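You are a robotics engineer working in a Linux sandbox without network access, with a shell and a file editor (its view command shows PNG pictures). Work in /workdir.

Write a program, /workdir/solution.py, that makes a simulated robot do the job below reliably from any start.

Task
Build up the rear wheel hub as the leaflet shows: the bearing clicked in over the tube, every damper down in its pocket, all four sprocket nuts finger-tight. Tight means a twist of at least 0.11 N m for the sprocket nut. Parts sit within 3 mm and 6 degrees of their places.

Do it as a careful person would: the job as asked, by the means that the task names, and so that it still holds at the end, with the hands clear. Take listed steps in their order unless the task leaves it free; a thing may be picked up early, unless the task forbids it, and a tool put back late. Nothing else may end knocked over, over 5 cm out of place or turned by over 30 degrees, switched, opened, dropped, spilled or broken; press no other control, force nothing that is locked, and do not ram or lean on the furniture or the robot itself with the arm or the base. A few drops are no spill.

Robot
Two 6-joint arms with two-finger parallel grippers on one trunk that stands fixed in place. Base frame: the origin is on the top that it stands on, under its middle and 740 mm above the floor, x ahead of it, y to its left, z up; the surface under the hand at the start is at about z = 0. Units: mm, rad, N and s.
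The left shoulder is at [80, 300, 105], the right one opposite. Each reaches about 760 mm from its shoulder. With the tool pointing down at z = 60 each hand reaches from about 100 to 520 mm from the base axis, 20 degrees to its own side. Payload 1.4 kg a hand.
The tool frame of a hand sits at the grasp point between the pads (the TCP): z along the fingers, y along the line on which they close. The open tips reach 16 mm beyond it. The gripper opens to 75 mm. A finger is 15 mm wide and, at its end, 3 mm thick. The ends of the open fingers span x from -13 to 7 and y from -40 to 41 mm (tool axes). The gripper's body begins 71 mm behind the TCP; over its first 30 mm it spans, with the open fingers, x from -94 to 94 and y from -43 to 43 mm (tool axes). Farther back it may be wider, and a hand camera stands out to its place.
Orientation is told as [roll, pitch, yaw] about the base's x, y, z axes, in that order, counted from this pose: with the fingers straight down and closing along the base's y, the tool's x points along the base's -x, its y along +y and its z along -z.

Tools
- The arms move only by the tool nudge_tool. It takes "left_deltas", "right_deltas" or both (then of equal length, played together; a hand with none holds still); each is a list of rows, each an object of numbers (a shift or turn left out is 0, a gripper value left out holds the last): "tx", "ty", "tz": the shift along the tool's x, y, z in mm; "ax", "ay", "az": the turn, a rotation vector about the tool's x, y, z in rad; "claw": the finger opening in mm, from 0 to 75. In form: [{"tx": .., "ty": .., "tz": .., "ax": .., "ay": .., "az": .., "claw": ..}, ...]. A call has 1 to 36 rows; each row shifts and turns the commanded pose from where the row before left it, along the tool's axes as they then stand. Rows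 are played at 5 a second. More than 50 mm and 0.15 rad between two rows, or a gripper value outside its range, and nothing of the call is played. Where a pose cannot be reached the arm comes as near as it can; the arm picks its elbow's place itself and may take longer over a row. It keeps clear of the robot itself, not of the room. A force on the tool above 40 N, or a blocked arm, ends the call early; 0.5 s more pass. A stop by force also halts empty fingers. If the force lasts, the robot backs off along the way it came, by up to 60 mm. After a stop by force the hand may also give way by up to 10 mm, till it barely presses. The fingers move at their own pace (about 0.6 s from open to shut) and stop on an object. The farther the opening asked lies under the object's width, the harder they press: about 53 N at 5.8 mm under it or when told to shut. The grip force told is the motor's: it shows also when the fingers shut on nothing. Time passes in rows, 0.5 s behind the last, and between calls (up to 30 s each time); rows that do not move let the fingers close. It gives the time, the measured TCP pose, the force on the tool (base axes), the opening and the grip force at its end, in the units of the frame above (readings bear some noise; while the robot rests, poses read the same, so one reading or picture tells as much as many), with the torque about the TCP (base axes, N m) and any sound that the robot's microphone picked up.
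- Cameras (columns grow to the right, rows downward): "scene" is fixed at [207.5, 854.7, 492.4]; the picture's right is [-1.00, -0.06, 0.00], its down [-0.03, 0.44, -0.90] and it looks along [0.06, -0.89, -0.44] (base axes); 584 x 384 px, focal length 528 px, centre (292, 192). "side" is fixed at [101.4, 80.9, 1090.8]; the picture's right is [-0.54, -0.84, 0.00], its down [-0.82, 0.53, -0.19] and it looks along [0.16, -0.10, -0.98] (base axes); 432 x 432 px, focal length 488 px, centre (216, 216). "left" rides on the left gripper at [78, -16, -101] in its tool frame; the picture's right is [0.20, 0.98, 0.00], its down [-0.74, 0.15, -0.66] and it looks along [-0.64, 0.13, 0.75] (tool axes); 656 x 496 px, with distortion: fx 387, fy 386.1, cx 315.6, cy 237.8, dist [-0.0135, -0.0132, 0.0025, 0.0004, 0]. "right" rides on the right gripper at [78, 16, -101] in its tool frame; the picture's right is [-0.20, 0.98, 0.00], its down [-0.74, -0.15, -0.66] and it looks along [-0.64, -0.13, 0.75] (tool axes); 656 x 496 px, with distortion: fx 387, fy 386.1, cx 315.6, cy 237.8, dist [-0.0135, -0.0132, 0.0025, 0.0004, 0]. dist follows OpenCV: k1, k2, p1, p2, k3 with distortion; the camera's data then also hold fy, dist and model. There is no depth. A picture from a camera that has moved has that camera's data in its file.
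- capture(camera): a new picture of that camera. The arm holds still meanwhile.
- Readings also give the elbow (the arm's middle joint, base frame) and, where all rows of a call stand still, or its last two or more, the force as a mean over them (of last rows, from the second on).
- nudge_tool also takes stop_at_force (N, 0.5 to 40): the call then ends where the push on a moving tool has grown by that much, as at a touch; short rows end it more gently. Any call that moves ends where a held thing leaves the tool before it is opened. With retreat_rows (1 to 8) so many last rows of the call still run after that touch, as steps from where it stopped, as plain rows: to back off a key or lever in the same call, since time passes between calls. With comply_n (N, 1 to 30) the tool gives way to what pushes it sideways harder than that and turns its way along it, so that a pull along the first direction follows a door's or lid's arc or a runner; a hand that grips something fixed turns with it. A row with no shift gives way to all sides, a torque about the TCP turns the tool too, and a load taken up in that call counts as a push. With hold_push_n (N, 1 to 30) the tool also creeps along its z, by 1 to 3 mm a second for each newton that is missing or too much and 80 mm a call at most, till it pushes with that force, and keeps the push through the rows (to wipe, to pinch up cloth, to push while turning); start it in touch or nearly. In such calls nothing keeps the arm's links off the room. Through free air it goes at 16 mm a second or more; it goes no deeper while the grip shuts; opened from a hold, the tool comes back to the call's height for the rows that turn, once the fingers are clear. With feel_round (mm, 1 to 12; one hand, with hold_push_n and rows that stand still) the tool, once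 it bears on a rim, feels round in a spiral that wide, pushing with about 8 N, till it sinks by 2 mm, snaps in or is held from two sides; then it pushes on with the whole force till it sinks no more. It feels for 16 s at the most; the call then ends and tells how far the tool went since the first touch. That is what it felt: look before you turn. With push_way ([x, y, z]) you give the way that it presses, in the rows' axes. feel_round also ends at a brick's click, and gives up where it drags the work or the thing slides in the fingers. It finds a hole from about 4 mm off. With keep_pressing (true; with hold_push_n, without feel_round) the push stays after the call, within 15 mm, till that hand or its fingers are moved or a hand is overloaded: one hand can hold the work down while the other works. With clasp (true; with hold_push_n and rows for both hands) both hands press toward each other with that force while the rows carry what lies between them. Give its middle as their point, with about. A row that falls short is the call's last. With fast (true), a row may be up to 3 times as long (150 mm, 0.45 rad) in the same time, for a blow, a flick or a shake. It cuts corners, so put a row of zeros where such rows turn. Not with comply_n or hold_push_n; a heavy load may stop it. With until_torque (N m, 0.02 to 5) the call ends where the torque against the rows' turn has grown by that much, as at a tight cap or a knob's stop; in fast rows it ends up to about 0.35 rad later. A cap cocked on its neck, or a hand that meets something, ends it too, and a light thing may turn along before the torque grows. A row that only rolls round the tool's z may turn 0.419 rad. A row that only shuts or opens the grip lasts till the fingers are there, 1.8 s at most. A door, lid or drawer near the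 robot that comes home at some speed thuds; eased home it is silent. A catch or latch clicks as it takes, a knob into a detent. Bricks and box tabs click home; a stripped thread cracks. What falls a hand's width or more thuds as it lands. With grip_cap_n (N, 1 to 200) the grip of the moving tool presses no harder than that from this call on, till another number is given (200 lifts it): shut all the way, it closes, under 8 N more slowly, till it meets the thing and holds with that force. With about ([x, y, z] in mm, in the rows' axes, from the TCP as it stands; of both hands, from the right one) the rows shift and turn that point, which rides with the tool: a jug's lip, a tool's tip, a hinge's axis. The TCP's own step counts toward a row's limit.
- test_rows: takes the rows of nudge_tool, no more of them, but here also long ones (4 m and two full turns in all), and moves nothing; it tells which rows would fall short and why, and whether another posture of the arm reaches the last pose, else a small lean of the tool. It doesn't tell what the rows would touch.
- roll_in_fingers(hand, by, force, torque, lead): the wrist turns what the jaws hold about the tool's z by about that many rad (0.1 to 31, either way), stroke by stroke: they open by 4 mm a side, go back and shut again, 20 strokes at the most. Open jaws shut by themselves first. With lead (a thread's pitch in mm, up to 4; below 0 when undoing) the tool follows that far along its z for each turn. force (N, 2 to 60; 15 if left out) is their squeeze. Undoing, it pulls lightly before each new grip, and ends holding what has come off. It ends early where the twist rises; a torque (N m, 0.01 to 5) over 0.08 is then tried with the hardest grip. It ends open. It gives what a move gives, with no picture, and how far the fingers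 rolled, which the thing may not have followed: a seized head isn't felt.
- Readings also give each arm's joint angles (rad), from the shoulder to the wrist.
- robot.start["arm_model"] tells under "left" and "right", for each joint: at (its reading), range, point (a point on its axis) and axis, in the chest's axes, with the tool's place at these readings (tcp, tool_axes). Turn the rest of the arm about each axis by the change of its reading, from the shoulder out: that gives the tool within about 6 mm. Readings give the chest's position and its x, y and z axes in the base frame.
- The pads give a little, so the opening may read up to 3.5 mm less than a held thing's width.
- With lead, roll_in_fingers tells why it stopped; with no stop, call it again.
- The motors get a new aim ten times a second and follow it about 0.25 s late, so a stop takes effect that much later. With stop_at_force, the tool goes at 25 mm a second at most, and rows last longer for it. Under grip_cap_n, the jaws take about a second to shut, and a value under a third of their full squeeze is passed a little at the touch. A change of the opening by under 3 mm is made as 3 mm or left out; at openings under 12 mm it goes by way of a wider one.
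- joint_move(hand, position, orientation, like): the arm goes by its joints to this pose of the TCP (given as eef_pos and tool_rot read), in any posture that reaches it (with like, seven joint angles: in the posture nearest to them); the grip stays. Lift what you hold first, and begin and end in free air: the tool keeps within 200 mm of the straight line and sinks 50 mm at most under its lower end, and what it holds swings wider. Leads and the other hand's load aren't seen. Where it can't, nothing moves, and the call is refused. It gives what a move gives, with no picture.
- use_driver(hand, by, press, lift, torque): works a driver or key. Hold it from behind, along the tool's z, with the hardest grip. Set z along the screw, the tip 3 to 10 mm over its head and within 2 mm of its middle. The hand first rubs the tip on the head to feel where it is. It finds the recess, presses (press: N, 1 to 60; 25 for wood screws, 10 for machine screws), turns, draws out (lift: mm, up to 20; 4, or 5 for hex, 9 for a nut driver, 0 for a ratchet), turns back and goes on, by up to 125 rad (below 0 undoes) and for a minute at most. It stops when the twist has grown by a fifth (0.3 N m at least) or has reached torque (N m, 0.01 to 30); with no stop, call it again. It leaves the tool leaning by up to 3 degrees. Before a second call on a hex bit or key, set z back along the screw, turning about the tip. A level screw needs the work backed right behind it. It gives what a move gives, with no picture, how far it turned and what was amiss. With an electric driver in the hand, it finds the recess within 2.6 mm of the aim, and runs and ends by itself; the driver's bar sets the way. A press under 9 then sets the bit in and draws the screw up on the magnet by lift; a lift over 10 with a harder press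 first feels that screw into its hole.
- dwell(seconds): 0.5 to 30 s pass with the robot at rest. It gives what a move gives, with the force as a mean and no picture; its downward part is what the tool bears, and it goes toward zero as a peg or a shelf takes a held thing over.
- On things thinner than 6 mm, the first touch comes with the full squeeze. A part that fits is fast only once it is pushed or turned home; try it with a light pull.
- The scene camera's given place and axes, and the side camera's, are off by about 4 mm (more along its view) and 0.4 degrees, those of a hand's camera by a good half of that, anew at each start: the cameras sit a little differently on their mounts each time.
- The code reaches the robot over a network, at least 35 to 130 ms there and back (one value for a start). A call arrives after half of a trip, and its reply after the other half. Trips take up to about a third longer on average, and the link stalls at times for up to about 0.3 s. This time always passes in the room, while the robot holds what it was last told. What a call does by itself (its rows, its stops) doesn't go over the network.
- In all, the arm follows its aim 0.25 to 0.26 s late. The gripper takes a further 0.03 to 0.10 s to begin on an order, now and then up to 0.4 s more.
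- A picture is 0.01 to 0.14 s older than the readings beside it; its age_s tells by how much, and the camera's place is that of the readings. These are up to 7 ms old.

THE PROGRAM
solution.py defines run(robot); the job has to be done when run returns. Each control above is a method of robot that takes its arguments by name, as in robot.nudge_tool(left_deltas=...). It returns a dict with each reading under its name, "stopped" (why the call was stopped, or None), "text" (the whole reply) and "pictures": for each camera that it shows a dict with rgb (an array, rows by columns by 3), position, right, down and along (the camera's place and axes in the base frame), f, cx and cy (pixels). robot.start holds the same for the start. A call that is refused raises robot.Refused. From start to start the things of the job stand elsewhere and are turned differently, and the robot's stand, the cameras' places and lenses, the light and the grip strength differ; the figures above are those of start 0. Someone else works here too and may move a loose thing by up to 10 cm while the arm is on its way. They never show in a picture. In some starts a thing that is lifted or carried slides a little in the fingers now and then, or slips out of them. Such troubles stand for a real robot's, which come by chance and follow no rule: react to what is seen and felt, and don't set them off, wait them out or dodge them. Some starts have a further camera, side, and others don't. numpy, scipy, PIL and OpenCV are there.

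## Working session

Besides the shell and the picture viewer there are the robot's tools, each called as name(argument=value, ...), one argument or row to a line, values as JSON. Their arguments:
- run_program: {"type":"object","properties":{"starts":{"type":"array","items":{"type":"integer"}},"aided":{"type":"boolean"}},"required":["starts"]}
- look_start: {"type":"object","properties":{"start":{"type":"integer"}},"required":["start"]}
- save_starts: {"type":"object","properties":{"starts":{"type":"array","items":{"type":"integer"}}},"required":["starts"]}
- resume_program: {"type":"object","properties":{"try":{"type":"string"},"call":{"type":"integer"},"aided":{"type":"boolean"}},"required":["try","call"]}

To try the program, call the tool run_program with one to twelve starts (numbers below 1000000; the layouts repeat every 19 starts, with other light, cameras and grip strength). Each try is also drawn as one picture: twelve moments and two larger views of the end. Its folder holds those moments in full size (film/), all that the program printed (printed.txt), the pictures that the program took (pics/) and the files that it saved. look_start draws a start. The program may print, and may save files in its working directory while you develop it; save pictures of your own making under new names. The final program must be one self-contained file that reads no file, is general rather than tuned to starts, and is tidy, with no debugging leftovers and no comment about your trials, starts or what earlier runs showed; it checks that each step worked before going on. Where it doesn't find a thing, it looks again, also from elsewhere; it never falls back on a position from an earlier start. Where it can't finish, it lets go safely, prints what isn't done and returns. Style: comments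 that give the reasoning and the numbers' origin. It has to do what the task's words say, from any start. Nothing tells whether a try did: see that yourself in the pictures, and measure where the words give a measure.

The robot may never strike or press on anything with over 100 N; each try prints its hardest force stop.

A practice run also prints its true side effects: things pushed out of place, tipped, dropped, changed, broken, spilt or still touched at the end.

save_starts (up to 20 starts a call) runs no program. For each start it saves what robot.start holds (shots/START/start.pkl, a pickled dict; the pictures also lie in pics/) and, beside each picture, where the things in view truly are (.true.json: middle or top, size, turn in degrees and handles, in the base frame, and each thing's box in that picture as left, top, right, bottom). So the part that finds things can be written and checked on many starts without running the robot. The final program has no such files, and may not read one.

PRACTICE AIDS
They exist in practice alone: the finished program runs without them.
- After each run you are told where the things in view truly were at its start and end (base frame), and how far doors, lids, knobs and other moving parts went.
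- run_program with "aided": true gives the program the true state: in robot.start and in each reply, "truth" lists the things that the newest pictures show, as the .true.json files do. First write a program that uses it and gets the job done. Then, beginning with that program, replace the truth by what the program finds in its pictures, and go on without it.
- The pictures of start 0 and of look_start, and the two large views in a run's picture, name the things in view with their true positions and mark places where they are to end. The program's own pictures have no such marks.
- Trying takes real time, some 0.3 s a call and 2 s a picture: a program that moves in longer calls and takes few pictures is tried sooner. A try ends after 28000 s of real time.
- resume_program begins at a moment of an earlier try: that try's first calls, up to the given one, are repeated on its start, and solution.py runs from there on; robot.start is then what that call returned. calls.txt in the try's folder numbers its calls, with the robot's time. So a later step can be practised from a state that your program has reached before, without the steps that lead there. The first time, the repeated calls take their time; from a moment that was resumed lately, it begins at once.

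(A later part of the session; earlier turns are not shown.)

```bash
cd /workdir; cat src/50_landmarks.py src/55_parts.py src/60_room.py
```

```text
# ---------------------------------------------------------------- the big things, and calibration by them

CELL = 2.0
MAP_X, MAP_Y = np.arange(0, 700, CELL), np.arange(-640, 640, CELL)
FEET = {HUB: MAT_TOP, CARRIER: BOARD_TOP, SPROCKET: 26.0}  # the sprocket waits on pegs


def map_points(z):
    x, y = np.meshgrid(MAP_X, MAP_Y, indexing="ij")
    return np.stack([x, y, np.full_like(x, z)], -1)


def from_above(view, z):
    """The picture laid out on a level: (colours, which cells it shows)."""
    points = map_points(z)
    shown = view.shows(points[::4, ::4], 3.0).astype(np.uint8)
    shown = cv2.erode(cv2.resize(shown, points.shape[1::-1], interpolation=cv2.INTER_NEAREST), np.ones((5, 5)))
    return view.sample(view.tone, view.pixels(points)), shown > 0


def peaks_of(image, apart, above):
    """The local maxima's (row, column), the highest first."""
    found = np.argwhere((image >= cv2.dilate(image, np.ones((apart, apart)))) & (image > above))
    return found[np.argsort(-image[tuple(found.T)])]


def levelled(pose, z):
    return shift(pose[0, 3], pose[1, 3], z) @ turn(Z, yaw_of(pose))


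def find_fingers(arm, pictures):
    """Where the open fingers truly stand, in the camera's frame."""
    shape, views = finger_shape(), [View(picture, arm.mount) for picture in pictures]
    starts = [slid(shape, np.eye(4), view, 24, 1.5, level=False)[1] for view in views]
    fits = [Fit(shape, start, views, [0.004] * 3 + [3] * 3, (5, 3, 2, 2), np.eye(4)) for start in starts[:4]]
    best = max(fits, key=lambda fit: fit.share)
    note("fingers", best.share)
    return inverse(arm.mount) @ best.pose


def round_centres(view, z):
    """Pixels that many edges point at from 59 or 23 mm away, as the rims and bosses of the big things do."""
    colours, shown = from_above(view, z)
    slopes = np.stack([cv2.Sobel(colours.sum(2), -1, *order) / 24 for order in ((0, 1), (1, 0))], -1)
    strength = np.linalg.norm(slopes, axis=2) * shown
    cells = np.argwhere(strength > 0.015)
    ways, weights = unit(slopes[tuple(cells.T)]), np.minimum(strength[tuple(cells.T)], 0.04)
    votes = np.zeros(shown.shape, np.float32)
    for radius, worth in ((59, 1.0), (-59, 1.0), (23, 2.0), (-23, 2.0)):
        at = np.clip(np.rint(cells + ways * radius / CELL).astype(int), 0, np.array(shown.shape) - 1)
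        np.add.at(votes, tuple(at.T), worth * weights)
    votes = cv2.GaussianBlur(votes, (0, 0), 1.5) - cv2.GaussianBlur(votes, (0, 0), 6)
    points = [map_points(z)[tuple(cell)] for cell in peaks_of(votes, 25, 0.06)]
    return [view.pixels(point) for point in points if 120 < point[0] < 520][:3]


def fit_big(kind, view, pixel, levels, lift):
    """The best fit of a big thing whose top's middle shows at this pixel, and whose foot is within lift of a level."""
    guesses = []
    for level in levels:
        middle = view.on_level(pixel, level + 0.9 * kind.height)[0]
        stand = slid(kind.shape, shift(middle[0], middle[1], level), view, 14, 2)[1]
        guesses.append(max((slid(kind.shape, stand @ turn(Z, yaw), view, 4, 2) for yaw in np.arange(0, 90, 7.5) * DEG),
                           key=lambda guess: guess[0]))
    fits = [Fit(kind.shape, pose, [view], [0.06, 0.06, 0.1, 20, 20, lift], (6, 5, 4, 3, 2, 2)) for _, pose in guesses]
    return max(fits, key=lambda fit: fit.count)


def convincing(fit):
    return fit.share > 0.55 and fit.count > 0.32 * len(fit.shape.edges)


def landmarks_in(view):
    """The big things in a view whose camera may still be some 20 mm from where it is thought to be."""
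    for pixel in round_centres(view, 55):
        for kind, foot in FEET.items():
            fit = fit_big(kind, view, pixel, (foot - 16, foot, foot + 16), 20)
            if convincing(fit):
                yield kind, fit
                break


def big_thing_in(view, kind, levels):
    """A big thing that was moved or has fallen, and rests on one of these levels; or None."""
    fits = [fit_big(kind, view, pixel, [level], 5) for level in levels for pixel in round_centres(view, level + 0.8 * kind.height)]
    best = max(filter(convincing, fits), key=lambda fit: fit.count, default=None)
    return best and Thing(kind, best.pose, tilt_of(best.pose) < 2.5 * DEG)


def best_rectangle(votes, depth, width):
    """Where a rectangle that lies about square to the base covers the most votes: (their mean, its pose)."""
    tried = []
    for yaw in np.arange(-12, 12.1, 0.5):
        turning = cv2.getRotationMatrix2D((len(MAP_Y) / 2, len(MAP_X) / 2), -yaw, 1)
        turned = cv2.warpAffine(votes.astype(np.float32), turning, votes.shape[::-1])
        _, best, _, cell = cv2.minMaxLoc(cv2.blur(turned, (int(width / CELL), int(depth / CELL)), borderType=cv2.BORDER_CONSTANT))
        column, row = cv2.invertAffineTransform(turning) @ [*cell, 1]
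        tried.append((best, MAP_X[0] + row * CELL, MAP_Y[0] + column * CELL, yaw))
    best, x, y, yaw = max(tried)
    return best, shift(x, y) @ turn(Z, yaw * DEG)


def find_board(views):
    """The board is where the picture is redder than green; the table is the other way round."""
    maps = [from_above(view, BOARD_TOP) for view in views]
    wood = sum(shown * np.clip(40 * (colours[..., 0] - colours[..., 1]), -1, 1) for colours, shown in maps)
    share, pose = best_rectangle(np.clip(wood, -1, 1), *2 * BOARD_HALF)
    return Thing(BOARD, pose) if share > 0.25 else None


def beyond_board(board, points):
    """How far points lie outside the board's edges; below zero they are over it."""
    return (np.abs(apply(inverse(board.pose), points)[..., :2]) - BOARD_HALF).max(-1)


def find_leaflet(views, board):
    """Paper holds more blue than wood and table do. The leaflet's foot is where a strip of it begins."""
    outside, paper = beyond_board(board, map_points(0)), np.zeros((len(MAP_X), len(MAP_Y)))
    for view in views:
        colours, shown = from_above(view, 0)
        wood = colours[shown & (outside < -10), 2]
        if len(wood) > 300:
            paper += shown * np.clip(8 * (colours[..., 2] / np.median(wood) - 1.1), -1, 1)
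    paper = np.clip(paper, -1, 1)
    share, pose = best_rectangle((paper - np.roll(paper, 7, 0)) / 2 * (outside > 0), 7 * CELL, 2 * LEAFLET_HALF)
    return Thing(LEAFLET, pose @ shift(-7 * CELL)) if share > 0.3 else None


def sight(calibration, views, landmarks, reach, blur=1.0):
    """Adds the sightings of landmarks that are known to within reach pixels."""
    for view in views:
        for landmark in landmarks:
            view.behind([other for other in landmarks if other is not landmark and other.kind is not BOARD])
            shape, pose = landmark.kind.shape, landmark.pose
            if reach > 4 and landmark.kind is not BOARD:
                pose = slid(shape, pose, view, reach, 1.5)[1]
            rounds = (reach, 0.6 * reach, 3, 2, 2) if landmark.kind is BOARD else (4, 3, 2, 2)
            fit = Fit(shape, pose, [view], [0.02] * 3 + [10] * 3, rounds)
            if fit.share > 0.5 and fit.count > (12 if landmark.kind is BOARD else 30):
                calibration.add(view, landmark, fit, blur)


def calibrate(calibration, views):
    """Finds the board and the big things, and the arms' errors along with them. Returns them by kind."""
    sightings = [(kind, fit, view) for view in views for kind, fit in landmarks_in(view.behind([]))]
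    landmarks = {}
    for kind, fit, view in sorted(sightings, key=lambda sighting: -sighting[1].count):
        landmark = landmarks.setdefault(kind, Thing(kind, levelled(fit.pose, FEET[kind])))
        fit.pose = aligned(kind, fit.pose, landmark.pose)
        calibration.add(view, landmark, fit, 3.0)
    note("first sightings", [(kind.name, view.arm.name[0], round(fit.share, 2)) for kind, fit, view in sightings])
    if not landmarks:
        return landmarks
    calibration.solve()
    board = find_board([view.behind([]) for view in views])
    if board:
        landmarks[BOARD] = board
    for reach, blur in ((20, 3.0), (8, 1.5), (3, 1.0)):
        calibration.sightings.clear()
        sight(calibration, views, list(landmarks.values()), reach, blur)
        misfits = calibration.solve()
        note("sightings", len(misfits), "misfit", np.median(misfits).round(1), misfits.max().round(1))
    return landmarks


def aligned(kind, pose, known):
    """The pose, turned by the kind's symmetry to lie nearest to a known one."""
    offset = yaw_of(inverse(known) @ pose)
    return pose @ turn(Z, wrap(offset, 2 * np.pi / kind.folds) - offset)
# ---------------------------------------------------------------- finding the small parts

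# How each kind can rest on a flat top: (turn from upright, yaws that look different in degrees).
ALL_ROUND, HALF_ROUND = range(0, 360, 15), range(0, 180, 15)
ON_SIDE, ON_HEAD = turn(Y, 90 * DEG), turn(X, np.pi)
NUT_ON_SIDE = turn(Y, 100 * DEG) @ turn(Z, 30 * DEG)  # on its flange and one flat's upper edge
RESTS = {
    TUBE: [(np.eye(4), [0]), (ON_SIDE, HALF_ROUND)],
    COLLAR: [(np.eye(4), [0]), (ON_SIDE, HALF_ROUND)],
    BEARING: [(np.eye(4), [0]), (ON_SIDE, HALF_ROUND)],
    NUT: [(np.eye(4), [0, 15, 30, 45]), (NUT_ON_SIDE, ALL_ROUND), (ON_HEAD, [0, 30])],
    DAMPER: [(np.eye(4), ALL_ROUND), (ON_HEAD, ALL_ROUND), (ON_SIDE, ALL_ROUND), (inverse(ON_SIDE), ALL_ROUND)],
}
LEAST_EDGE = {TUBE: 10, COLLAR: 12, BEARING: 20, NUT: 5, DAMPER: 18}  # mm; about a third of what a clear view gives


def set_on(kind, attitude, x, y, level):
    """The pose of a thing turned so, with its middle over (x, y) and its lowest point on the level."""
    middle = apply(attitude, kind.middle)
    return shift(x - middle[0], y - middle[1], level - apply(attitude, kind.points)[:, 2].min()) @ attitude


def over_board(board, point):
    """How far the point lies inside the board's nearest edge, and the way out over that edge."""
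    local = apply(inverse(board.pose), point)[:2]
    axis = np.argmin(BOARD_HALF - np.abs(local))
    return (BOARD_HALF - np.abs(local))[axis], board.pose[:3, axis] * np.sign(local[axis])


def guesses_at(kind, view, pixel, board, rare):
    """The poses that a thing may have whose middle shows at this pixel: (pose, whether it rests flat)."""
    inside, outward = over_board(board, view.on_level(pixel, 15)[0])
    levels = [level for level, fits in ((BOARD_TOP, inside > -8), (0.0, inside < 3)) if fits]
    rests = RESTS[kind][:1] if kind in (BEARING, DAMPER) and not rare else RESTS[kind]
    guesses = [(turn(Z, yaw * DEG) @ rest, level, True) for rest, yaws in rests for yaw in yaws for level in levels]
    if kind in (BEARING, DAMPER) and -32 < inside < 6:
        leans = [turn(np.cross(Z, outward), lean * DEG) for lean in (20, 35, 50)]
        guesses += [(lean @ turn(Z, yaw * DEG), 0.0, False) for lean in leans for yaw in RESTS[kind][0][1]]
    for attitude, level, flat in guesses:
        height = apply(set_on(kind, attitude, 0, 0, level), kind.middle)[2]
        yield set_on(kind, attitude, *view.on_level(pixel, height)[0, :2], level), flat


def evidence(shape, pose, view):
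    """How much edge a pose explains: pixels of it that show, less pixels that are missing. Also the mean contrast."""
    edges = carried(pose, view.edges_of(shape, pose))
    if len(edges) < 8:
        return 0.0, 0.0
    pixels, normals, polar = view.trace(edges)
    slope = view.contrast(pixels[:, None] + normals[:, None] * np.array([-2.0, 0.0, 2.0])[:, None], normals, polar)
    # A soft slope, as of a shadow or a stain, is no edge.
    sharp = np.maximum(slope[:, 1] - 0.8 * np.minimum(slope[:, 0], slope[:, 2]), 0)
    shown = sharp / (sharp + 1.2 * view.faint)
    apart = np.linalg.norm(pixels[:, None] - pixels, axis=2)
    lengths = 8 / np.maximum(1 - apart / 8, 0).sum(1)
    return float(lengths @ (shown - 0.4)), float(lengths @ shown / lengths.sum())


def tones_of(kind, pose, view):
    """The colours on a thing, and those around it."""
    eye = apply(inverse(pose), place(view.pose))
    across = unit(np.cross(kind.middle - eye, [0.3, 0.2, 1]))
    steps = np.linspace(-1, 1, 15) * (np.linalg.norm(kind.points - kind.middle, axis=1).max() + 9)
    grid = kind.middle + steps[:, None, None] * across + steps[:, None] * unit(np.cross(across, kind.middle - eye))
    grid = grid.reshape(-1, 3)
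    colours = view.sample(view.tone, view.pixels(apply(pose, grid))[None])[0]
    shown = view.shows(apply(pose, grid))
    on, near = (covers(kind.bulk, eye, grid, grown, True) for grown in (-1.0, 4.0))
    return colours[on & shown], colours[~near & shown]


def looks_like(kind, pose, view):
    on, around = tones_of(kind, pose, view)
    if len(on) < 4 or len(around) < 10:
        return False
    brightness = on.mean(1) / np.percentile(around.mean(1), 60)
    orange = (on[:, 0] > 1.2 * on[:, 1]) & (on[:, 1] > 1.15 * on[:, 2])
    if kind.shape.dark:
        return np.percentile(brightness, 75) < 0.92 and orange.mean() < 0.05
    return orange.mean() > 0.08 if kind is BEARING else orange.mean() < 0.05 and np.percentile(brightness, 90) > 0.7


def likeliest(shape, guesses, view, spread, expected=None):
    """The fit that explains the most edge, of those that start from these poses. It also gets that score and contrast."""
    fits = [Fit(shape, guess, [view], spread, (4, 3, 2, 2), prior) for guess, prior in zip(guesses, expected or guesses)]
    for fit in fits:
        fit.score, fit.contrast = evidence(shape, fit.pose, view)
    return max(fits, key=lambda fit: fit.score)


def resting_spread(flat):
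    return [0.01, 0.01, 0.2, 10, 10, 1.0] if flat else [0.15, 0.15, 0.2, 10, 10, 2.5]


class Sighting(Thing):
    """A guess, fitted to some views and weighed. The first view is the one in which it was spotted."""

    def __init__(self, kind, pose, flat, views):
        super().__init__(kind, Fit(kind.shape, pose, views, resting_spread(flat), (4, 3, 2, 2)).pose, flat)
        self.witnesses = len(views)
        scores, contrasts = zip(*(evidence(kind.shape, self.pose, view) for view in views))
        self.score, self.contrast = np.mean(scores), np.mean([contrast for contrast in contrasts if contrast] or [0])
        # The score counts pixels; as millimetres of edge it can be held against the part's size.
        scale = np.mean([view.focal[0] / np.linalg.norm(self.middle - place(view.pose)) for view in views])
        self.sure = self.contrast > 0.55 and self.score > LEAST_EDGE[kind] * scale and looks_like(kind, self.pose, views[0])


def clear_views(views, point, radius):
    """The views that show all around a point, the nearest and steepest first."""
    ring = np.vstack([point + ring_points(radius, 0, 8), point])
    clear = [view for view in views if view.shows(ring).all()]
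    return sorted(clear, key=lambda view: np.linalg.norm(place(view.pose) - point) ** 2 / (view.pose[2, 3] - point[2]))


def sightings_at(view, pixel, kinds, board, rare):
    """The likeliest few of all that may lie near a pixel."""
    scale = view.focal[0] / np.linalg.norm(view.on_level(pixel, 15)[0] - place(view.pose))
    sightings = []
    for kind in kinds:
        reach = {DAMPER: 22, TUBE: 18, BEARING: 12}.get(kind, 8) * scale
        slides = []
        for pose, flat in guesses_at(kind, view, pixel, board, rare):
            pose = slid(kind.shape, pose, view, reach, max(1.5, reach / 12))[1]
            pose = slid(kind.shape, pose, view, 2, 1)[1]
            slides.append((evidence(kind.shape, pose, view)[0], pose, flat))
        slides.sort(key=lambda slide: -slide[0])
        sightings += [Sighting(kind, pose, flat, [view]) for _, pose, flat in slides[:5]]
    return sorted((one for one in sightings if looks_like(one.kind, one.pose, view)), key=lambda one: -one.score)[:5]


def part_at(view, pixel, kinds, board, others=(), rare=False):
    """The likeliest part at a pixel, or None. Other views have their say where they show the place."""
    guesses = sightings_at(view, pixel, kinds, board, rare)
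    if not guesses or guesses[0].contrast < 0.45:
        return None
    views = [view] + clear_views([other for other in others if other is not view], guesses[0].middle, 14)[:2]
    sightings = [Sighting(one.kind, one.pose, one.flat, views) for one in guesses]
    for again in views[::-1]:
        best = max(sightings, key=lambda one: one.score)
        if not 0.45 < best.contrast < 0.7:
            break
        guesses = sightings_at(again, again.pixels(best.middle), kinds, board, rare)
        sightings += [Sighting(one.kind, one.pose, one.flat, views) for one in guesses]
    best = max(sightings, key=lambda one: one.score)
    note("   at", view.on_level(pixel, 15)[0], len(views), len(sightings), best.kind.name, int(tilt_of(best.pose) / DEG), int(best.score), round(best.contrast, 2), best.sure)
    return best if best.sure else None


def odd_spots(view, board, mat):
    """Where the picture stands out from the board, the mat or the table: (how much, point, how much darker)."""
    colours, shown = from_above(view, BOARD_TOP)
    points, logs = map_points(BOARD_TOP), np.log(np.maximum(colours, 0.1))
    parts = np.stack([logs.mean(2), 3 * (logs[..., 0] - logs[..., 1]), 3 * (logs[..., 1] - logs[..., 2])], -1).astype(np.float32)
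    off_board = beyond_board(board, points)
    off_mat = np.abs(apply(inverse(mat), points)[..., :2]).max(-1) - MAT_HALF
    odd = np.zeros_like(parts)
    for ground in ((off_board < -1.5) & (off_mat > 3), off_mat < -3, (off_board > 1.5) & (off_board < 170)):
        weight = ground & shown
        if weight.sum() > 200:
            usual = np.median(parts[weight], axis=0)
            plain = (weight & (np.linalg.norm(parts - usual, axis=2) < 0.3)).astype(np.float32)[..., None]
            smooth = cv2.blur(parts * plain, (31, 31)) + 0.02 * usual
            odd[weight] = (parts - smooth / (cv2.blur(plain, (31, 31))[..., None] + 0.02))[weight]
    size = cv2.GaussianBlur(np.linalg.norm(odd, axis=2), (0, 0), 2.0)
    darkness = cv2.GaussianBlur(-odd[..., 0], (0, 0), 2.0)
    # No part fills two fifths of a square of 100 mm; cloth and the table's edge do.
    crowded = cv2.blur((size > 0.2).astype(np.float32), (51, 51)) > 0.4 * cv2.blur(shown.astype(np.float32), (51, 51))
    return [(size[cell], points[cell], darkness[cell]) for cell in map(tuple, peaks_of(size, 9, 0.2)) if not crowded[cell]]


def overlap(thing, other):
    return any(solid.distance(apply(inverse(a.pose), np.vstack([apply(b.pose, b.kind.points), b.middle]))).min() < -1.5
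               for a, b in ((thing, other), (other, thing)) for solid in a.kind.bulk)


def find_parts(fresh, views, board, mat, known, missing, rare=False):
    """Tries the odd spots of the fresh views, the plainest first, until a part for each of the missing kinds is found.

    A faint sighting may be a shadow or a corner of something else, so it counts only after all the clear ones.
    """
    missing, found, faint, spots, tried = list(missing), [], [], [], []

    def accept(part):
        if part.kind in missing and not any(overlap(part, other) for other in found):
            found.append(part)
            missing.remove(part.kind)

    for view in fresh:
        for size, point, darkness in odd_spots(view.behind(known), board, mat):
            room = view.shows(point + ring_points(28, 0, 8)).mean()
            spots.append((min(size, 0.6) * room ** 2 / np.linalg.norm(place(view.pose) - point), view, point, darkness))
    for _, view, point, darkness in sorted(spots, key=lambda spot: -spot[0]):
        kinds = [kind for kind in RESTS if kind in missing and (darkness > 0.2 or not kind.shape.dark)]
        if not kinds or sum(np.linalg.norm(point - other) < 18 for other in tried) > 1:
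            continue
        if view.behind(known + found + [part for part in faint if part.witnesses > 2]).shows(point[None], 6.0, True)[0]:
            tried.append(point)
            part = part_at(view, view.pixels(point), kinds, board, [other.behind(known + found) for other in views], rare)
            if part and part.contrast > 0.66 and part.score > 15:
                accept(part)
            elif part:
                faint.append(part)
    for part in sorted(faint, key=lambda part: -(part.contrast - 0.5) * np.sqrt(part.witnesses * part.score)):
        accept(part)
    return found
# ---------------------------------------------------------------- keeping clear of things

FAR = 45.0  # gaps beyond this aren't told apart
TRAVEL_GAP = 18.0  # the arm cuts corners and sags by about a centimetre
TRAVEL_FLOOR = 42.0  # with that gap, above the tallest loose part, wherever someone may have put it


def lifted(q, angle):
    """The arm swung up about its shoulder. That works where the wrist's limit keeps a level hand from rising."""
    return np.maximum(q - angle * np.eye(6)[1], [-9, -1.0, -9, -9, -9, -9])


class Room:
    """All that is known to stand on the table."""

    def __init__(self):
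        self.things = [Thing(STAND, np.eye(4))]
        self.board = self.mat = None
        self.assembly = []  # the hub and what is on it, from below
        self.base = None  # the topmost big thing of the assembly, which takes the next part

    def besides(self, *these):
        return [thing for thing in self.things if thing not in these]

    def screens(self, *these):
        """What may stand between a camera and these things."""
        return self.besides(self.board, *these)

    def loose(self, *kinds):
        return [thing for thing in self.besides(*self.assembly) if thing.kind in kinds]

    def move_assembly(self, pose):
        change = rigid(pose @ inverse(self.base.pose))
        for thing in self.assembly:
            thing.pose = change @ thing.pose

    def gaps(self, points, without=(), floor=0.0):
        flat = points.reshape(-1, 3)
        gaps = np.minimum(flat[:, 2] - floor, 2 * FAR)
        for thing in self.besides(*without):
            corners = apply(thing.pose, thing.kind.points)
            near = np.flatnonzero(((flat > corners.min(0) - 2 * FAR) & (flat < corners.max(0) + 2 * FAR)).all(1))
            local = apply(inverse(thing.pose), flat[near])
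            for solid in thing.kind.bulk:
                close = np.linalg.norm(local - solid.middle, axis=1) - solid.radius < gaps[near]
                gaps[near[close]] = np.minimum(gaps[near[close]], solid.distance(local[close]))
        return gaps.reshape(points.shape[:-1])

    def clearance(self, arm, q, opening, without=(), load=None, floor=0.0):
        """The least gap of the hand, the forearm and a load's points, for each set of joint angles."""
        points = hand_points(arm.side, opening)
        # The form is known less well far from the tips: 4 mm less at 100 mm.
        radii = 0.04 * (TIP - points[:, 2])
        points, radii = np.vstack([points, [-WRIST_TO_TCP[0], 0, -120]]), np.r_[radii, 36]
        if load is not None:
            points, radii = np.vstack([points, load]), np.r_[radii, np.zeros(len(load))]
        _, elbow, pitch, wrist = np.moveaxis(arm.links(q), -2, 0)
        links = np.stack([elbow, (elbow + pitch) / 2, pitch, wrist], -2)
        gaps = self.gaps(np.concatenate([apply(arm.tool_at(q), points), links], -2), without, floor)
        return np.minimum(gaps - np.r_[radii, 55, 45, 50, 55], FAR).min(-1)

    def routes(self, arm, goal, opening):
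        """Ways by the joints from the arm's present goal to another, the clear and short ones first."""
        load = apply(arm.hold, arm.held.kind.points) if arm.held else None
        start, tight = arm.goal, []
        ways = [[goal]] + [[lifted(start, up), lifted(goal, down), goal] for up, down in SWINGS]
        ways += [[lifted(start, 0.3), np.r_[start[0], HIGH, start[4:]], np.r_[goal[0], HIGH, goal[4:]], lifted(goal, 0.3), goal]]
        for corners in ways:
            path = np.vstack([start, arm.filled(corners, 14.0)])
            gaps = self.clearance(arm, path, opening, [arm.held], load, TRAVEL_FLOOR)
            along = np.r_[0, np.cumsum(np.linalg.norm(np.diff(place(forward(arm.side, path)), axis=0), axis=1))]
            # Both ends may be tight, but the way has to open out from them.
            needed = np.minimum(np.minimum(gaps[0] + 0.15 * along, gaps[-1] + 0.15 * (along[-1] - along)) - 2, TRAVEL_GAP)
            if (gaps >= needed).all():
                yield corners
            else:
                tight.append(((needed - gaps).max(), len(tight), corners))
        yield from (corners for lack, _, corners in sorted(tight) if lack < 10)


SWINGS = sorted(((up, down) for up in (0, 0.12, 0.25, 0.45) for down in (0, 0.12, 0.25, 0.45) if up + down), key=sum)
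HIGH = [-0.45, 1.8, 1.35]  # shoulder, elbow and wrist with the tips some 220 mm up
```

```bash
cd /workdir; cat src/65_plans.py
```

```text
# ---------------------------------------------------------------- how to hold a part, and where it goes

class Grip:
    """A way to hold a part, in the part's frame.

    The fingers close on point, along the y axis turned by yaw, and their tips reach overlap beyond it.
    The tool leans by lean about that closing line. slack is how much wider than width they come down.
    """

    def __init__(self, point, yaw, overlap, lean, width, slack=12.0, cost=0.0):
        self.lean, self.width, self.opening = lean * DEG, width, min(width + slack, OPEN)
        self.closing = turn(Z, yaw * DEG)[:3, 1]
        self.cost = cost + (lean / 16) ** 2
        # The pad's middle moves toward -x as the fin widens.
        self.pad = np.array([0.5 - 0.3 * overlap, 0, TIP - overlap])
        self.tool = shift(*point) @ turn(Z, yaw * DEG) @ TOOL_DOWN @ turn(Y, self.lean) @ shift(*-self.pad)

    def as_held(self, hold):
        """The grip as it has turned out."""
        grip = copy.copy(self)
        grip.tool = inverse(hold)
        return grip


def leans(most, step=8):
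    return range(-most, most + 1, step)


def damper_grips(height, overlap, leans):
    """Across one block from its inner face to its rim, or along it from the slot to its end."""
    across = [Grip((37.9, 12.8 * side, height), 103 * side + half, overlap, lean, 31.7)
              for side in (1, -1) for half in (0, 180) for lean in leans]
    along = [Grip((41.5, 21.5 * side, height), half, overlap, lean, 31.0, 7.0, 1.5)
             for side in (1, -1) for half in (0, 180) for lean in leans]
    return across + along


# Grips that leave a part's lower end free to enter its seat.
FINE_GRIPS = {
    TUBE: [Grip((0, 0, 38), 0, 5, lean, 19.0) for lean in leans(24)],
    BEARING: [Grip((0, 0, 10), 0, 2.5, lean, 36.6) for lean in leans(16)],
    DAMPER: damper_grips(15, 4, leans(24)),
    CARRIER: [Grip((0, 0, 30), 0, 4, lean, 50.0) for lean in leans(16, 4)],
    # Through two neighbouring lightening holes, whose nearest edges are 44.6 mm apart; less deep where it lies flat.
    SPROCKET: [Grip((24.05, 24.05, 3), 45 + half, overlap, lean, 48.0, 15.0, cost)
               for overlap, cost in ((2.5, 0), (1.3, 6)) for half in (0, 180) for lean in leans(8, 4)],
    # Leaning back brings the wrist over the nut, so that it can turn farther at a long reach.
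    NUT: [Grip((0, 0, 8.5), 0, 4, lean, 12.8) for lean in range(-20, 1, 4)],
    COLLAR: [Grip((0, 0, 20), 0, 4, lean, 21.7) for lean in leans(24)],
}
# Grips from any side, to shift a part or to stand it up.
ANY_LEAN = range(-180, 180, 6)
ROUGH_GRIPS = {
    TUBE: [Grip((0, 0, 28), 0, 3.5, lean, 19.0) for lean in ANY_LEAN],
    BEARING: [Grip((0, 0, 6), 0, 2.5, lean, 36.6) for lean in ANY_LEAN],
    DAMPER: damper_grips(11, 4, range(-180, 180, 15)),
    NUT: [Grip((0, 0, 7.5), yaw, 2, lean, width) for yaw, width in ((0, 12.8), (30, 14.7)) for lean in ANY_LEAN],
    COLLAR: [Grip((0, 0, 14), 0, 3.5, lean, 21.7) for lean in ANY_LEAN],
}
# From how many degrees of tilt a part that is let go rights itself: about half the angle at which it would tip.
RIGHTS_ITSELF = {TUBE: 10, COLLAR: 20, BEARING: 40, DAMPER: 30, NUT: 40}
HOVER = 42.0  # how far back along the tool a part is looked at before it is taken
OVER_MOUTH = 8.0  # how far above its seat's mouth a part has to go straight


def all_round(count):
    return turn(Z, np.arange(count) * 2 * np.pi / count)


def symmetries(kind):
    turns = all_round(kind.folds or 24)
    return np.vstack([turns, turns @ shift(z=kind.height) @ ON_HEAD]) if kind in (TUBE, BEARING, COLLAR) else turns


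def fingertips_on(point, opening, halves=(0,)):
    return [Grip(point, half, 0, lean, opening, 0) for half in halves for lean in leans(12, 4)]


class Seat:
    """Where a kind of part goes, in the frame of the base that takes it.

    mouths:  its poses as it is about to enter; any free one will do. depth: how far it then goes down.
    entry:   how far the fingers bring it. enough: how far it must be seen to be in before they let go.
    twist:   by how many degrees it may be turned to find its way.
    presses: ways to set the fingertips on its top.
    """

    def __init__(self, mouths, depth, entry, enough, twist=0, presses=()):
        self.mouths, self.depth, self.entry, self.enough = mouths, depth, entry, enough
        self.twist, self.presses = twist * DEG, presses


SEATS = {
    TUBE: Seat(shift(z=SEAT_FLOOR) @ all_round(24), 44.3, 20, 14, 18, fingertips_on((0, 0, 44), 12)),
    BEARING: Seat(shift(z=BOSS_TOP) @ all_round(24), 9.7, 8, 4, 18, fingertips_on((0, 0, 12), 24)),
    DAMPER: Seat(shift(z=HUB_HEIGHT) @ all_round(4), 22, 8, 5, 2, fingertips_on((39, 0, 20), 26, (0, 180))),
    CARRIER: Seat(shift(z=POCKET_FLOOR + 20) @ all_round(4), 14, 15, 11, 3, fingertips_on((0, 0, CARRIER_BOSS), 38)),
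    SPROCKET: Seat(shift(z=STUD_TOP) @ all_round(4), STUD_TOP - CARRIER_DISC, 17, 13, 1.5, fingertips_on((0, 0, 6), 60)),
    NUT: Seat(shift(*STUDS.T) @ shift(z=STUD_TOP), STUD_TOP - SPROCKET_TOP, 6, 12),
    COLLAR: Seat(shift(z=CARRIER_BOSS + 0.2) @ all_round(24), 12.2, 12, 8.5, 18, fingertips_on((0, 0, 24), 13)),
}
TURN_STEPS = np.arange(120) * 3 * DEG


def able_turns(arm, grip, pose, heights, room):
    """For each of TURN_STEPS, whether the arm can hold a nut turned clockwise by it from a pose."""
    tools = shift(z=np.array(heights)[:, None]) @ pose @ turn(Z, -TURN_STEPS) @ grip.tool
    return joint_room(arm.joints_for(tools)).min(0) > room


class Plan:
    """An arm takes a part with a grip, and brings it to end: a mouth in the base's frame, or a pose on the table."""

    def __init__(self, cost, part, arm, grip, symmetry, end, seats):
        self.cost, self.part, self.arm, self.grip, self.symmetry, self.end, self.seats = cost, part, arm, grip, symmetry, end, seats
        self.seat = SEATS[part.kind]


def cheapest(plans):
    return min((plan for plan in plans if np.isfinite(plan.cost)), key=lambda plan: plan.cost, default=None)


class Planner:
    def __init__(self, room, arms):
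        self.room, self.arms = room, arms
        self.failures = Counter()  # by arm and grip, so that another is tried

    def ease(self, arm, stages, opening, part):
        """A cost for passing through tool poses (stages, options): infinite if out of reach or too near a thing."""
        costs = np.full(stages.shape[1], np.inf)
        # Steeper than 70 degrees the gripper's body would meet the table anyway.
        able = np.flatnonzero(stages[0, :, 2, 2] < -0.34)
        if len(able):
            q = arm.joints_for(stages[:, able])
            room = joint_room(q).min(0)
            able, q, room = able[room > 0.04], q[:, room > 0.04], room[room > 0.04]
        if len(able):
            gaps = self.room.clearance(arm, q, opening, [part])
            cost = 0.1 / room + 2 / np.maximum(gaps[0], 0.1) + 8 / np.maximum(gaps[-1], 0.1) + 0.05 * q[0, :, 5] ** 2
            costs[able] = np.where(gaps.min(0) > 0.8, cost, np.inf)
        return costs

    def taking(self, arm, grip, poses, part):
        tools = poses @ grip.tool
        costs = self.ease(arm, tools @ shift(z=[[0], [-12], [-HOVER]]), grip.opening, part)
        # Fingers that close on a slope shove the part before they hold it.
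        return costs + 3 * tools[:, 2, 1] ** 2 + 2 * tools[:, 2, 0] ** 2 + 1.5 * self.failures[arm, grip]

    def seating(self, arm, grip, part):
        """The easiest free mouth for a part that is held so: (cost, its pose in the base's frame)."""
        seat, base, strokes = SEATS[part.kind], self.room.base.pose, 0.0
        filled = [thing.middle[:2] for thing in self.room.assembly if thing.kind is part.kind]
        mouths = np.array([mouth for mouth in seat.mouths if all(
            np.linalg.norm(apply(base @ mouth, part.kind.middle)[:2] - other) > 20 for other in filled)])
        if part.kind is NUT:
            # A nut starts where the longest clockwise stroke does.
            able = np.array([able_turns(arm, grip, base @ mouth, (-seat.depth, OVER_MOUTH), 0.05) for mouth in mouths])
            steps = np.arange(len(TURN_STEPS))
            runs = np.cumprod(able[:, (steps[:, None] + steps) % len(steps)], axis=2).sum(2)
            mouths = mouths @ turn(Z, -TURN_STEPS[runs.argmax(1)] - 9 * DEG)
            spans = runs.max(1) * TURN_STEPS[1]
            strokes = np.where(spans > 90 * DEG, 16 / np.maximum(spans, 1) - 4, np.inf)
        tools = shift(z=[[-seat.enough], [OVER_MOUTH]]) @ base @ mouths @ grip.tool
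        costs = self.ease(arm, tools, grip.width + 5, part) + grip.cost + strokes
        return costs.min(), mouths[costs.argmin()]

    def direct(self, part):
        """The best plan that brings a part to its seat in one go, or None."""
        plans, turns = [], symmetries(part.kind)
        for arm in self.arms:
            for grip in FINE_GRIPS[part.kind]:
                cost, mouth = self.seating(arm, grip, part)
                if np.isfinite(cost):
                    costs = self.taking(arm, grip, part.pose @ turns, part) + cost
                    plans.append(Plan(costs.min(), part, arm, grip, turns[costs.argmin()], mouth, True))
        return cheapest(plans)

    def relayed(self, part):
        """The best plan that puts a part down elsewhere, more upright or within reach of the other arm, or None."""
        turns, takes = symmetries(part.kind), []
        for arm in self.arms:
            own = []
            for grip in FINE_GRIPS[part.kind] + ROUGH_GRIPS.get(part.kind, []):
                costs = self.taking(arm, grip, part.pose @ turns, part)
                own.append(Plan(costs.min() + 0.15 * grip.cost, part, arm, grip, turns[costs.argmin()], None, False))
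            takes += [plan for plan in sorted(own, key=lambda plan: plan.cost)[:4] if np.isfinite(plan.cost)]
        return self.putting(part, takes)

    def free_spots(self, part):
        """Level places between the arms with room for a hand around the part, the roomiest first."""
        spots, board = np.array([[x, y, 0.0] for x in range(150, 461, 20) for y in range(-260, 341, 20)]), self.room.board
        radius = np.linalg.norm(part.kind.points[:, :2] - part.kind.middle[:2], axis=1).max()
        outside = beyond_board(board, spots)
        spots[:, 2] = np.where(outside < 0, BOARD_TOP, 0)
        free = np.minimum(self.room.gaps(spots + [0, 0, 8], [part, board], -100), np.abs(outside) + 18) - radius
        merit = np.minimum(free, 45) - 0.08 * np.max([np.linalg.norm(spots - arm_base(side), axis=1) for side in (1, -1)], 0)
        chosen = []
        for spot in spots[[k for k in np.argsort(-merit) if free[k] > (26 if part.kind in RESTS else 8)]]:
            if all(np.linalg.norm(spot - other) > 50 for other in chosen):
                chosen.append(spot)
        return chosen[:8]

    def putting(self, part, takes):
        """The best of these ways to take a part, with the place to put it down from which it gets on best."""
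        kind, yaws, plans = part.kind, all_round(24), []
        seatings = [(self.seating(arm, grip, part)[0], arm, grip) for arm in self.arms for grip in FINE_GRIPS[kind]]
        seatings = [one for one in sorted(seatings, key=lambda one: one[0])[:8] if np.isfinite(one[0])]
        # A part that can't be brought upright at once is laid on its side, and stood up in a second go.
        tilts = [*range(0, RIGHTS_ITSELF.get(kind, 0) + 1, 10), *([90, 100] if kind in RESTS else [])]
        for spot in self.free_spots(part) if takes else []:
            upright = np.array([set_on(kind, yaw, *spot) for yaw in yaws])
            onward = np.min([self.taking(arm, grip, upright, part) + cost for cost, arm, grip in seatings] + [np.full(24, 30.0)], 0)
            if kind.folds != 1:
                onward[:] = np.sort(onward)[4]
            for take in takes:
                for tilt in tilts:
                    attitudes = yaws @ turn(take.grip.closing, -np.sign(take.grip.lean) * tilt * DEG)
                    ends = np.array([set_on(kind, attitude, *spot) for attitude in attitudes])
                    costs = self.ease(take.arm, shift(z=[[0.5], [25]]) @ ends @ take.grip.tool, take.grip.opening, part) + onward
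                    if np.isfinite(costs.min()):
                        cost = take.cost + costs.min() + tilt / 5
                        plans.append(Plan(cost, part, take.arm, take.grip, take.symmetry, ends[costs.argmin()], False))
                        break
        return cheapest(plans)

    def pressing(self, plan):
        """The easiest way to set the fingertips on a part that is home. Its end is that pose of the part."""
        part, plans = plan.part, []
        homes = shift(z=-plan.seat.depth) @ plan.end @ all_round(part.kind.folds or 24)
        for arm in self.arms:
            for grip in plan.seat.presses:
                costs = self.ease(arm, shift(z=[[4], [22]]) @ self.room.base.pose @ homes @ grip.tool, grip.opening, part)
                # A leaning fingertip touches with a corner, off the part's middle.
                cost = costs.min() + 8 * grip.cost + (arm is not plan.arm) + self.failures[arm, grip]
                plans.append(Plan(cost, part, arm, grip, np.eye(4), homes[costs.argmin()], True))
        return cheapest(plans)
```

```bash
cd /workdir; cat src/70_hands.py
```

```text
# ---------------------------------------------------------------- going about and looking

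# Joint angles of the right arm from which its camera covers its half of the table; mirrored for the left.
SURVEY = np.array([[-0.1, -0.2, 1.76, 1.4, -0.42, 1.86], [0.12, -0.46, 1.98, 1.41, -0.45, 1.93],
                   [0.06, -0.33, 1.89, 1.41, 0.46, -1.03], [0.64, 0.39, 1.14, 1.12, 0.47, -1.77],
                   [0.71, 0.24, 1.29, 1.32, 0.45, -1.88], [0.0, -0.74, 1.97, 1.41, 0.17, -1.19],
                   [-0.35, -0.55, 2.02, 1.41, 0.46, -1.76]])
PARK = np.array([-0.35, -0.55, 1.9, 1.4, 0, 0])
LOOKOUT_RANGE = [-0.9, -0.8, 0.6, 0.8, -0.6, -1.95], [1.3, 0.9, 2.3, 1.47, 0.6, 1.95]
CELLS = np.array([[x, y, BOARD_TOP] for x in range(130, 551, 35) for y in range(-520, 521, 40)])  # the table within reach
FLEX = 0.3  # the joints give 2.2 N/mm and the links 7 N/mm: for each mm of lag that is read, the links bend by this


class Stuck(Exception):
    """The job can't be finished."""


def own(arm, q):
    return q * [-arm.side, 1, 1, 1, -arm.side, -arm.side]


def in_axes(pose, spread):
    """The covariance in world axes of six deviations about and along a pose's own axes."""
    axes = np.kron(np.eye(2), pose[:3, :3])
    return axes @ np.diag(np.square(spread)) @ axes.T


def closeness(eyes, points):
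    """From 0 to 1. A nut is plain to see from within 260 mm and 40 degrees of straight above."""
    distance = np.linalg.norm(points - eyes, axis=-1)
    return np.minimum(1, 260 / distance) ** 3 * np.minimum(1, (eyes - points)[..., 2] / distance / 0.75) ** 2


def sharpness(view, points):
    """How well a view shows each point and 20 mm around it, from 0 to 1."""
    return view.shows(points[:, None] + ring_points(20, 0, 6)).mean(1) ** 2 * closeness(place(view.pose), points)


class Eyes:
    """Knows what is where, and keeps that up to date."""

    def __init__(self, robot):
        self.room, self.arms = Room(), [Arm(robot, "right"), Arm(robot, "left")]
        self.samples = {}  # a view of each arm with its fingers open
        self.lost = []  # things that weren't where they were expected
        self.ghosts = []  # parts that seemed to be there from afar, and weren't from near
        self.chance = np.random.default_rng(0)

    # ---- going about

    def travel(self, arm, goal, opening=None):
        for other in self.arms:
            if other is not arm:
                self.park(other)
        self.go(arm, goal, opening)

    def go(self, arm, goal, opening=None):
        for corners in self.room.routes(arm, goal, max(arm.opening, opening or 0)):
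            path = np.vstack([arm.goal, arm.filled(corners), goal])
            arm.trim = np.zeros(6)
            if arm.can_play(path):
                arm.play(path, None if opening is None else {max(0, len(path) - 4): opening})
                return
        raise Trouble("the %s hand has no clear way" % arm.name)

    def park(self, arm):
        if np.abs(arm.goal - own(arm, PARK)).max() > 0.05:
            self.go(arm, own(arm, PARK))

    # ---- finding things

    def survey(self, wanted):
        """Calibrates both arms, and finds everything. Until then the hands stay over 150 mm up."""
        room, views = self.room, []
        for arm in self.arms:
            arm.play(arm.filled([own(arm, PARK)]), {0: OPEN})
        for swing in (0.0, 0.12, -0.12):
            for arm in self.arms:
                for q in own(arm, SURVEY + [swing, 0, 0, 0, 0, 0]):
                    arm.play(arm.filled([q]))
                    views.append(arm.look())
                arm.play(arm.filled([own(arm, PARK)]))
                arm.fingers, self.samples[arm] = find_fingers(arm, [view.picture for view in views[-len(SURVEY):]]), views[-1]
            landmarks = calibrate(Calibration(self.arms), views)
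            if len(landmarks) == 4:
                break
        else:
            raise Stuck("the board, the hub, the carrier and the sprocket aren't all to be seen")
        room.board, room.base, room.mat = landmarks[BOARD], landmarks[HUB], landmarks[HUB].pose
        room.assembly.append(room.base)
        room.things += landmarks.values()
        leaflet = find_leaflet([view.behind(room.screens()) for view in views], room.board)
        bars = Thing(BARS, shift(*place(landmarks[SPROCKET].pose)[:2], BOARD_TOP) @ turn(Z, yaw_of(room.board.pose)))
        room.things += [bars, leaflet] if leaflet else [bars]
        wanted = [kind for kind in wanted if kind in RESTS]
        room.things += find_parts(views, views, room.board, room.mat, room.screens(), wanted)
        note([(thing.kind.name, thing.middle.round(), int(tilt_of(thing.pose) / DEG)) for thing in room.things])
        self.seek(list((Counter(wanted) - Counter(thing.kind for thing in room.things)).elements()), views=views)

    def look_out(self, points, need, screens):
        """Takes a free hand to where its camera shows the most of the points that need a look."""
        options = []
        for arm in (arm for arm in self.arms if not arm.held):
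            q = own(arm, self.chance.uniform(*LOOKOUT_RANGE, (5000, 6)))
            tools = arm.tool_at(q)
            # 105 mm clears what else lies about the table.
            q = q[(tools[:, 2, 3] > 105) & (tools[:, 2, 3] < 240) & (tools[:, 2, 2] < -0.65) & (tools[:, 0, 3] > 120)]
            cameras = arm.camera_at(q)
            x, y, z = np.moveaxis(apply(inverse(cameras), points), -1, 0)
            merit = ((np.abs(x) < 0.65 * z) & (np.abs(y + 0.2 * z) < 0.3 * z)) * closeness(place(cameras)[:, None], points) @ need
            q = q[np.argsort(-merit)[:60]]
            for joints in q[self.room.clearance(arm, q, OPEN) > 25][:20]:
                options.append((sharpness(self.samples[arm].taken_from(joints).behind(screens), points) @ need, arm, joints))
        for _, arm, joints in sorted(options, key=lambda option: -option[0])[:6]:
            try:
                self.travel(arm, joints, OPEN)
                return arm.look()
            except Trouble:
                if arm.reply["stopped"]:
                    raise
        raise Trouble("there is no place to look from")

    def look_at(self, point):
        """A view of a point on the assembly, from where a hand is if that will do."""
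        for arm in self.arms:
            view = self.samples[arm].taken_from(arm.joints).behind([])
            if arm.opening > 70 and view.framed(view.pixels(point[None]))[0] and np.linalg.norm(place(view.pose) - point) < 250:
                return arm.look()
        return self.look_out(point[None], np.ones(1), self.room.screens(*self.room.assembly))

    def seek(self, wanted, near=None, views=()):
        """Looks from ever new places until a thing of each wanted kind is found, first around a point."""
        room, wanted, views = self.room, list(wanted), list(views)
        need = np.ones(len(CELLS)) if near is None else 0.02 + np.exp(-(np.linalg.norm((CELLS - near)[:, :2], axis=1) / 110) ** 2)
        base_lost = room.base.kind in wanted
        for view in views if wanted else []:
            need *= 1 - 0.8 * sharpness(view.behind(room.screens()), CELLS)
        for _ in range(22):
            if not wanted:
                break
            known = room.screens(*(room.assembly if base_lost else []))
            view = self.look_out(CELLS, need, known).behind(known)
            views.append(view)
            need *= 1 - 0.85 * sharpness(view, CELLS)
            levels = [room.base.level] if base_lost else [BOARD_TOP, FEET[SPROCKET], 0.0]
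            found = [big_thing_in(view, kind, levels) for kind in wanted if kind not in RESTS]
            # One miss from near may be the near view's fault; two at one place aren't.
            ghosts = [ghost for ghost in self.ghosts if sum(np.linalg.norm(ghost.middle - other.middle) < 12 for other in self.ghosts) > 1]
            small = [kind for kind in wanted if kind in RESTS]
            found += find_parts([view], views[-6:], room.board, room.mat, known + ghosts, small, True) if small else []
            note("  seek", [kind.name for kind in wanted], view.arm.name, place(view.pose).round(), [(one.kind.name, one.middle.round(), int(tilt_of(one.pose) / DEG)) for one in found if one])
            note("view", view, *[one for one in found if one])
            for thing in filter(None, found):
                wanted.remove(thing.kind)
                if thing.kind is room.base.kind:
                    room.move_assembly(aligned(thing.kind, thing.pose, room.base.pose))
                else:
                    room.things.append(thing)

    def lose(self, thing, why):
        """Marks a thing to be sought, and gives the step up for now."""
        self.lost.append(thing)
        if thing is not self.room.base:
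            self.room.things.remove(thing)
        raise Trouble("the %s %s" % (thing.kind.name, why))

    # ---- seeing from near

    def see_part(self, part, view):
        """Brings a loose part's pose up to date."""
        kind, shape = part.kind, part.kind.shape
        view.behind(self.room.screens(part))
        if kind in RESTS:
            yaws = (0, -20, 20) if kind is NUT else (0,)
            poses = [slid(shape, about(part.middle, turn(Z, yaw * DEG)) @ part.pose, view, 14, 1.5)[1] for yaw in yaws]
            may_lean = kind in (BEARING, DAMPER) and abs(beyond_board(self.room.board, part.middle)) < 30
            sightings = [Sighting(kind, pose, flat, [view]) for pose in poses for flat in {part.flat, part.flat and not may_lean}]
            seen = max(sightings, key=lambda one: one.score * (1.15 if one.flat else 1))
            note("  see", kind.name, round(seen.score), round(seen.contrast, 2), seen.sure, seen.flat, difference(seen.pose, part.pose) * [57, 57, 57, 1, 1, 1], "z", seen.pose[2, 3])
            note("view", view, seen)
            if not seen.sure:
                self.ghosts.append(part)
                self.lose(part, "isn't where it was")
            part.pose, part.flat = seen.pose, seen.flat
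            # The picture tells a part's distance badly; one that leans off the board still has its foot on the table.
            lowest, ray = apply(part.pose, kind.points)[:, 2].min(), part.middle - place(view.pose)
            if not part.flat and abs(lowest) < 4:
                part.pose = shift(*-0.7 * lowest * ray / ray[2]) @ part.pose
        else:
            expected, give = (levelled(part.pose, part.level), 0.003) if part.flat else (part.pose, 0.05)
            fit = Fit(shape, slid(shape, part.pose, view, 14, 1.5)[1], [view], [give, give, 0.05, 5, 5, 1.5], (4, 3, 2, 2), expected)
            note("  see", kind.name, fit.share, fit.count, difference(fit.pose, part.pose) * [57, 57, 57, 1, 1, 1])
            note("view", view, Thing(kind, fit.pose))
            if fit.share < 0.55:
                self.lose(part, "isn't where it was")
            part.pose = fit.pose

    def see_held(self, plan, view):
        """Brings the pose of the part in the fingers up to date. It may have tipped about the pads, or slid."""
        arm, part, shape = plan.arm, plan.part, plan.part.kind.shape
        view.behind(self.room.assembly)

        def fitted(tips, reach, spread):
            poses = [view.tool @ about(plan.grip.pad, turn(Y, tip * DEG)) @ arm.hold for tip in tips]
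            starts = [slid(shape, pose, view, reach, reach / 16 + 0.5, level=False)[1] for pose in poses]
            return likeliest(shape, starts, view, in_axes(view.tool, spread), poses)

        fit = fitted([0], 8, [0.02, 0.05, 0.05, 2, 0.6, 0.7])
        if fit.contrast < 0.62 or fit.share < 0.5:
            wide = fitted([0, -5, 5, -10, 10, -17, 17, -26, 26], 24, [0.05, 0.08, 0.1, 3, 1, 2.5])
            note("  wide", round(fit.share, 2), round(fit.score), round(fit.contrast, 2), "->", round(wide.share, 2), round(wide.score), round(wide.contrast, 2))
            fit = wide if wide.score > 1.2 * fit.score + 10 else fit
        note("  held", part.kind.name, round(fit.share, 2), round(fit.score), round(fit.contrast, 2), difference(inverse(view.tool) @ fit.pose, arm.hold) * [57, 57, 57, 1, 1, 1], arm.opening)
        note("view", view, Thing(part.kind, fit.pose))
        if fit.contrast < 0.42:
            raise Trouble("the %s doesn't show in the fingers" % part.kind.name)
        part.pose, arm.hold = fit.pose, rigid(inverse(view.tool) @ fit.pose)

    def fit_base(self, view, flex=0.0):
        """Where the base shows. flex: how far the arm is bent up by a touch, which its readings don't tell."""
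        room, base = self.room, self.room.base
        view.behind(room.screens(*room.assembly[:room.assembly.index(base) + 1]))
        expected = shift(z=-flex) @ levelled(base.pose, base.level)
        give = 0.003 + 0.008 * abs(flex)
        for reach in (8, 24):
            start = slid(base.kind.shape, shift(z=-flex) @ base.pose, view, reach, reach / 16 + 0.5)[1]
            fit = Fit(base.kind.shape, start, [view], [give, give, 0.03, 3, 3, 0.7 + abs(flex)], (4, 3, 2, 2), expected)
            note("  base", base.kind.name, round(fit.share, 2), round(fit.count), difference(fit.pose, levelled(base.pose, base.level)) * [57, 57, 57, 1, 1, 1])
            if fit.share > 0.5 and fit.count > 12:
                note("view", view, Thing(base.kind, fit.pose))
                return fit.pose
        note("view", view, Thing(base.kind, fit.pose))
        self.lose(base, "isn't where it was")

    def see_base(self, view):
        self.room.move_assembly(self.fit_base(view))

    def see_seated(self, plan):
        """Finds a part in its seat: how far above home it stands, and its tilt. Both are None if it doesn't show."""
        part, seat, shape = plan.part, plan.seat, plan.part.kind.shape
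        view = self.look_at(apply(self.room.base.pose @ plan.end, part.kind.middle * [1, 1, 0]))
        self.see_base(view)
        view.behind(self.room.screens(part))
        home = self.room.base.pose @ shift(z=-seat.depth) @ plan.end
        fit = likeliest(shape, list(shift(z=np.arange(0, seat.depth + 1, 2.5)) @ home), view, [0.02, 0.02, 0.03, 0.6, 0.6, 2])
        if fit.contrast < 0.6 or fit.share < 0.55:
            middle = apply(home, part.kind.middle)
            cocked = [slid(shape, shift(z=high) @ about(middle, turn(axis, tilt * DEG)) @ home, view, 8, 1.5)[1]
                      for high in (0.3 * seat.depth, 0.7 * seat.depth) for tilt in (8, 18) for axis in ring_points(1, 0, 8)]
            free = likeliest(shape, cocked, view, [0.1, 0.1, 0.05, 2, 2, 3])
            note("  cocked?", round(fit.share, 2), round(fit.score), round(fit.contrast, 2), "->", round(free.share, 2), round(free.score), round(free.contrast, 2))
            fit = free if free.score > 1.3 * fit.score + 15 else fit
        high, tilt = (apply(fit.pose, part.kind.middle) - apply(home, part.kind.middle))[2], tilt_of(inverse(home) @ fit.pose)
        note("  seated", part.kind.name, round(fit.share, 2), round(fit.score), round(fit.contrast, 2), "high", float(high), "tilt", float(tilt / DEG), difference(fit.pose, home)[3:5])
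        note("view", view, Thing(part.kind, fit.pose))
        if fit.contrast < 0.5:
            return None, None
        part.pose = fit.pose
        return high, tilt

    def nut_depth(self, plan, guess):
        """How far a nut has gone down its stud, or None. On the stud's axis the picture tells it to 0.2 mm."""
        view = plan.arm.look()
        self.see_base(view)
        mouth = self.room.base.pose @ plan.end
        poses = [mouth @ shift(z=-guess - more) @ turn(Z, yaw * DEG) for more in (-2, -0.7, 0.7, 2) for yaw in (0, 20, 40)]
        fit = likeliest(NUT.shape, poses, view.behind([]), [0.01, 0.01, 0.2, 0.2, 0.2, 1.5])
        depth = place(mouth)[2] - place(fit.pose)[2]
        note("  nut depth", float(depth), "guess", float(guess), round(fit.share, 2), round(fit.contrast, 2), plan.arm.opening, plan.arm.twist)
        note("view", view, Thing(NUT, fit.pose))
        return depth if fit.share > 0.5 else None
```

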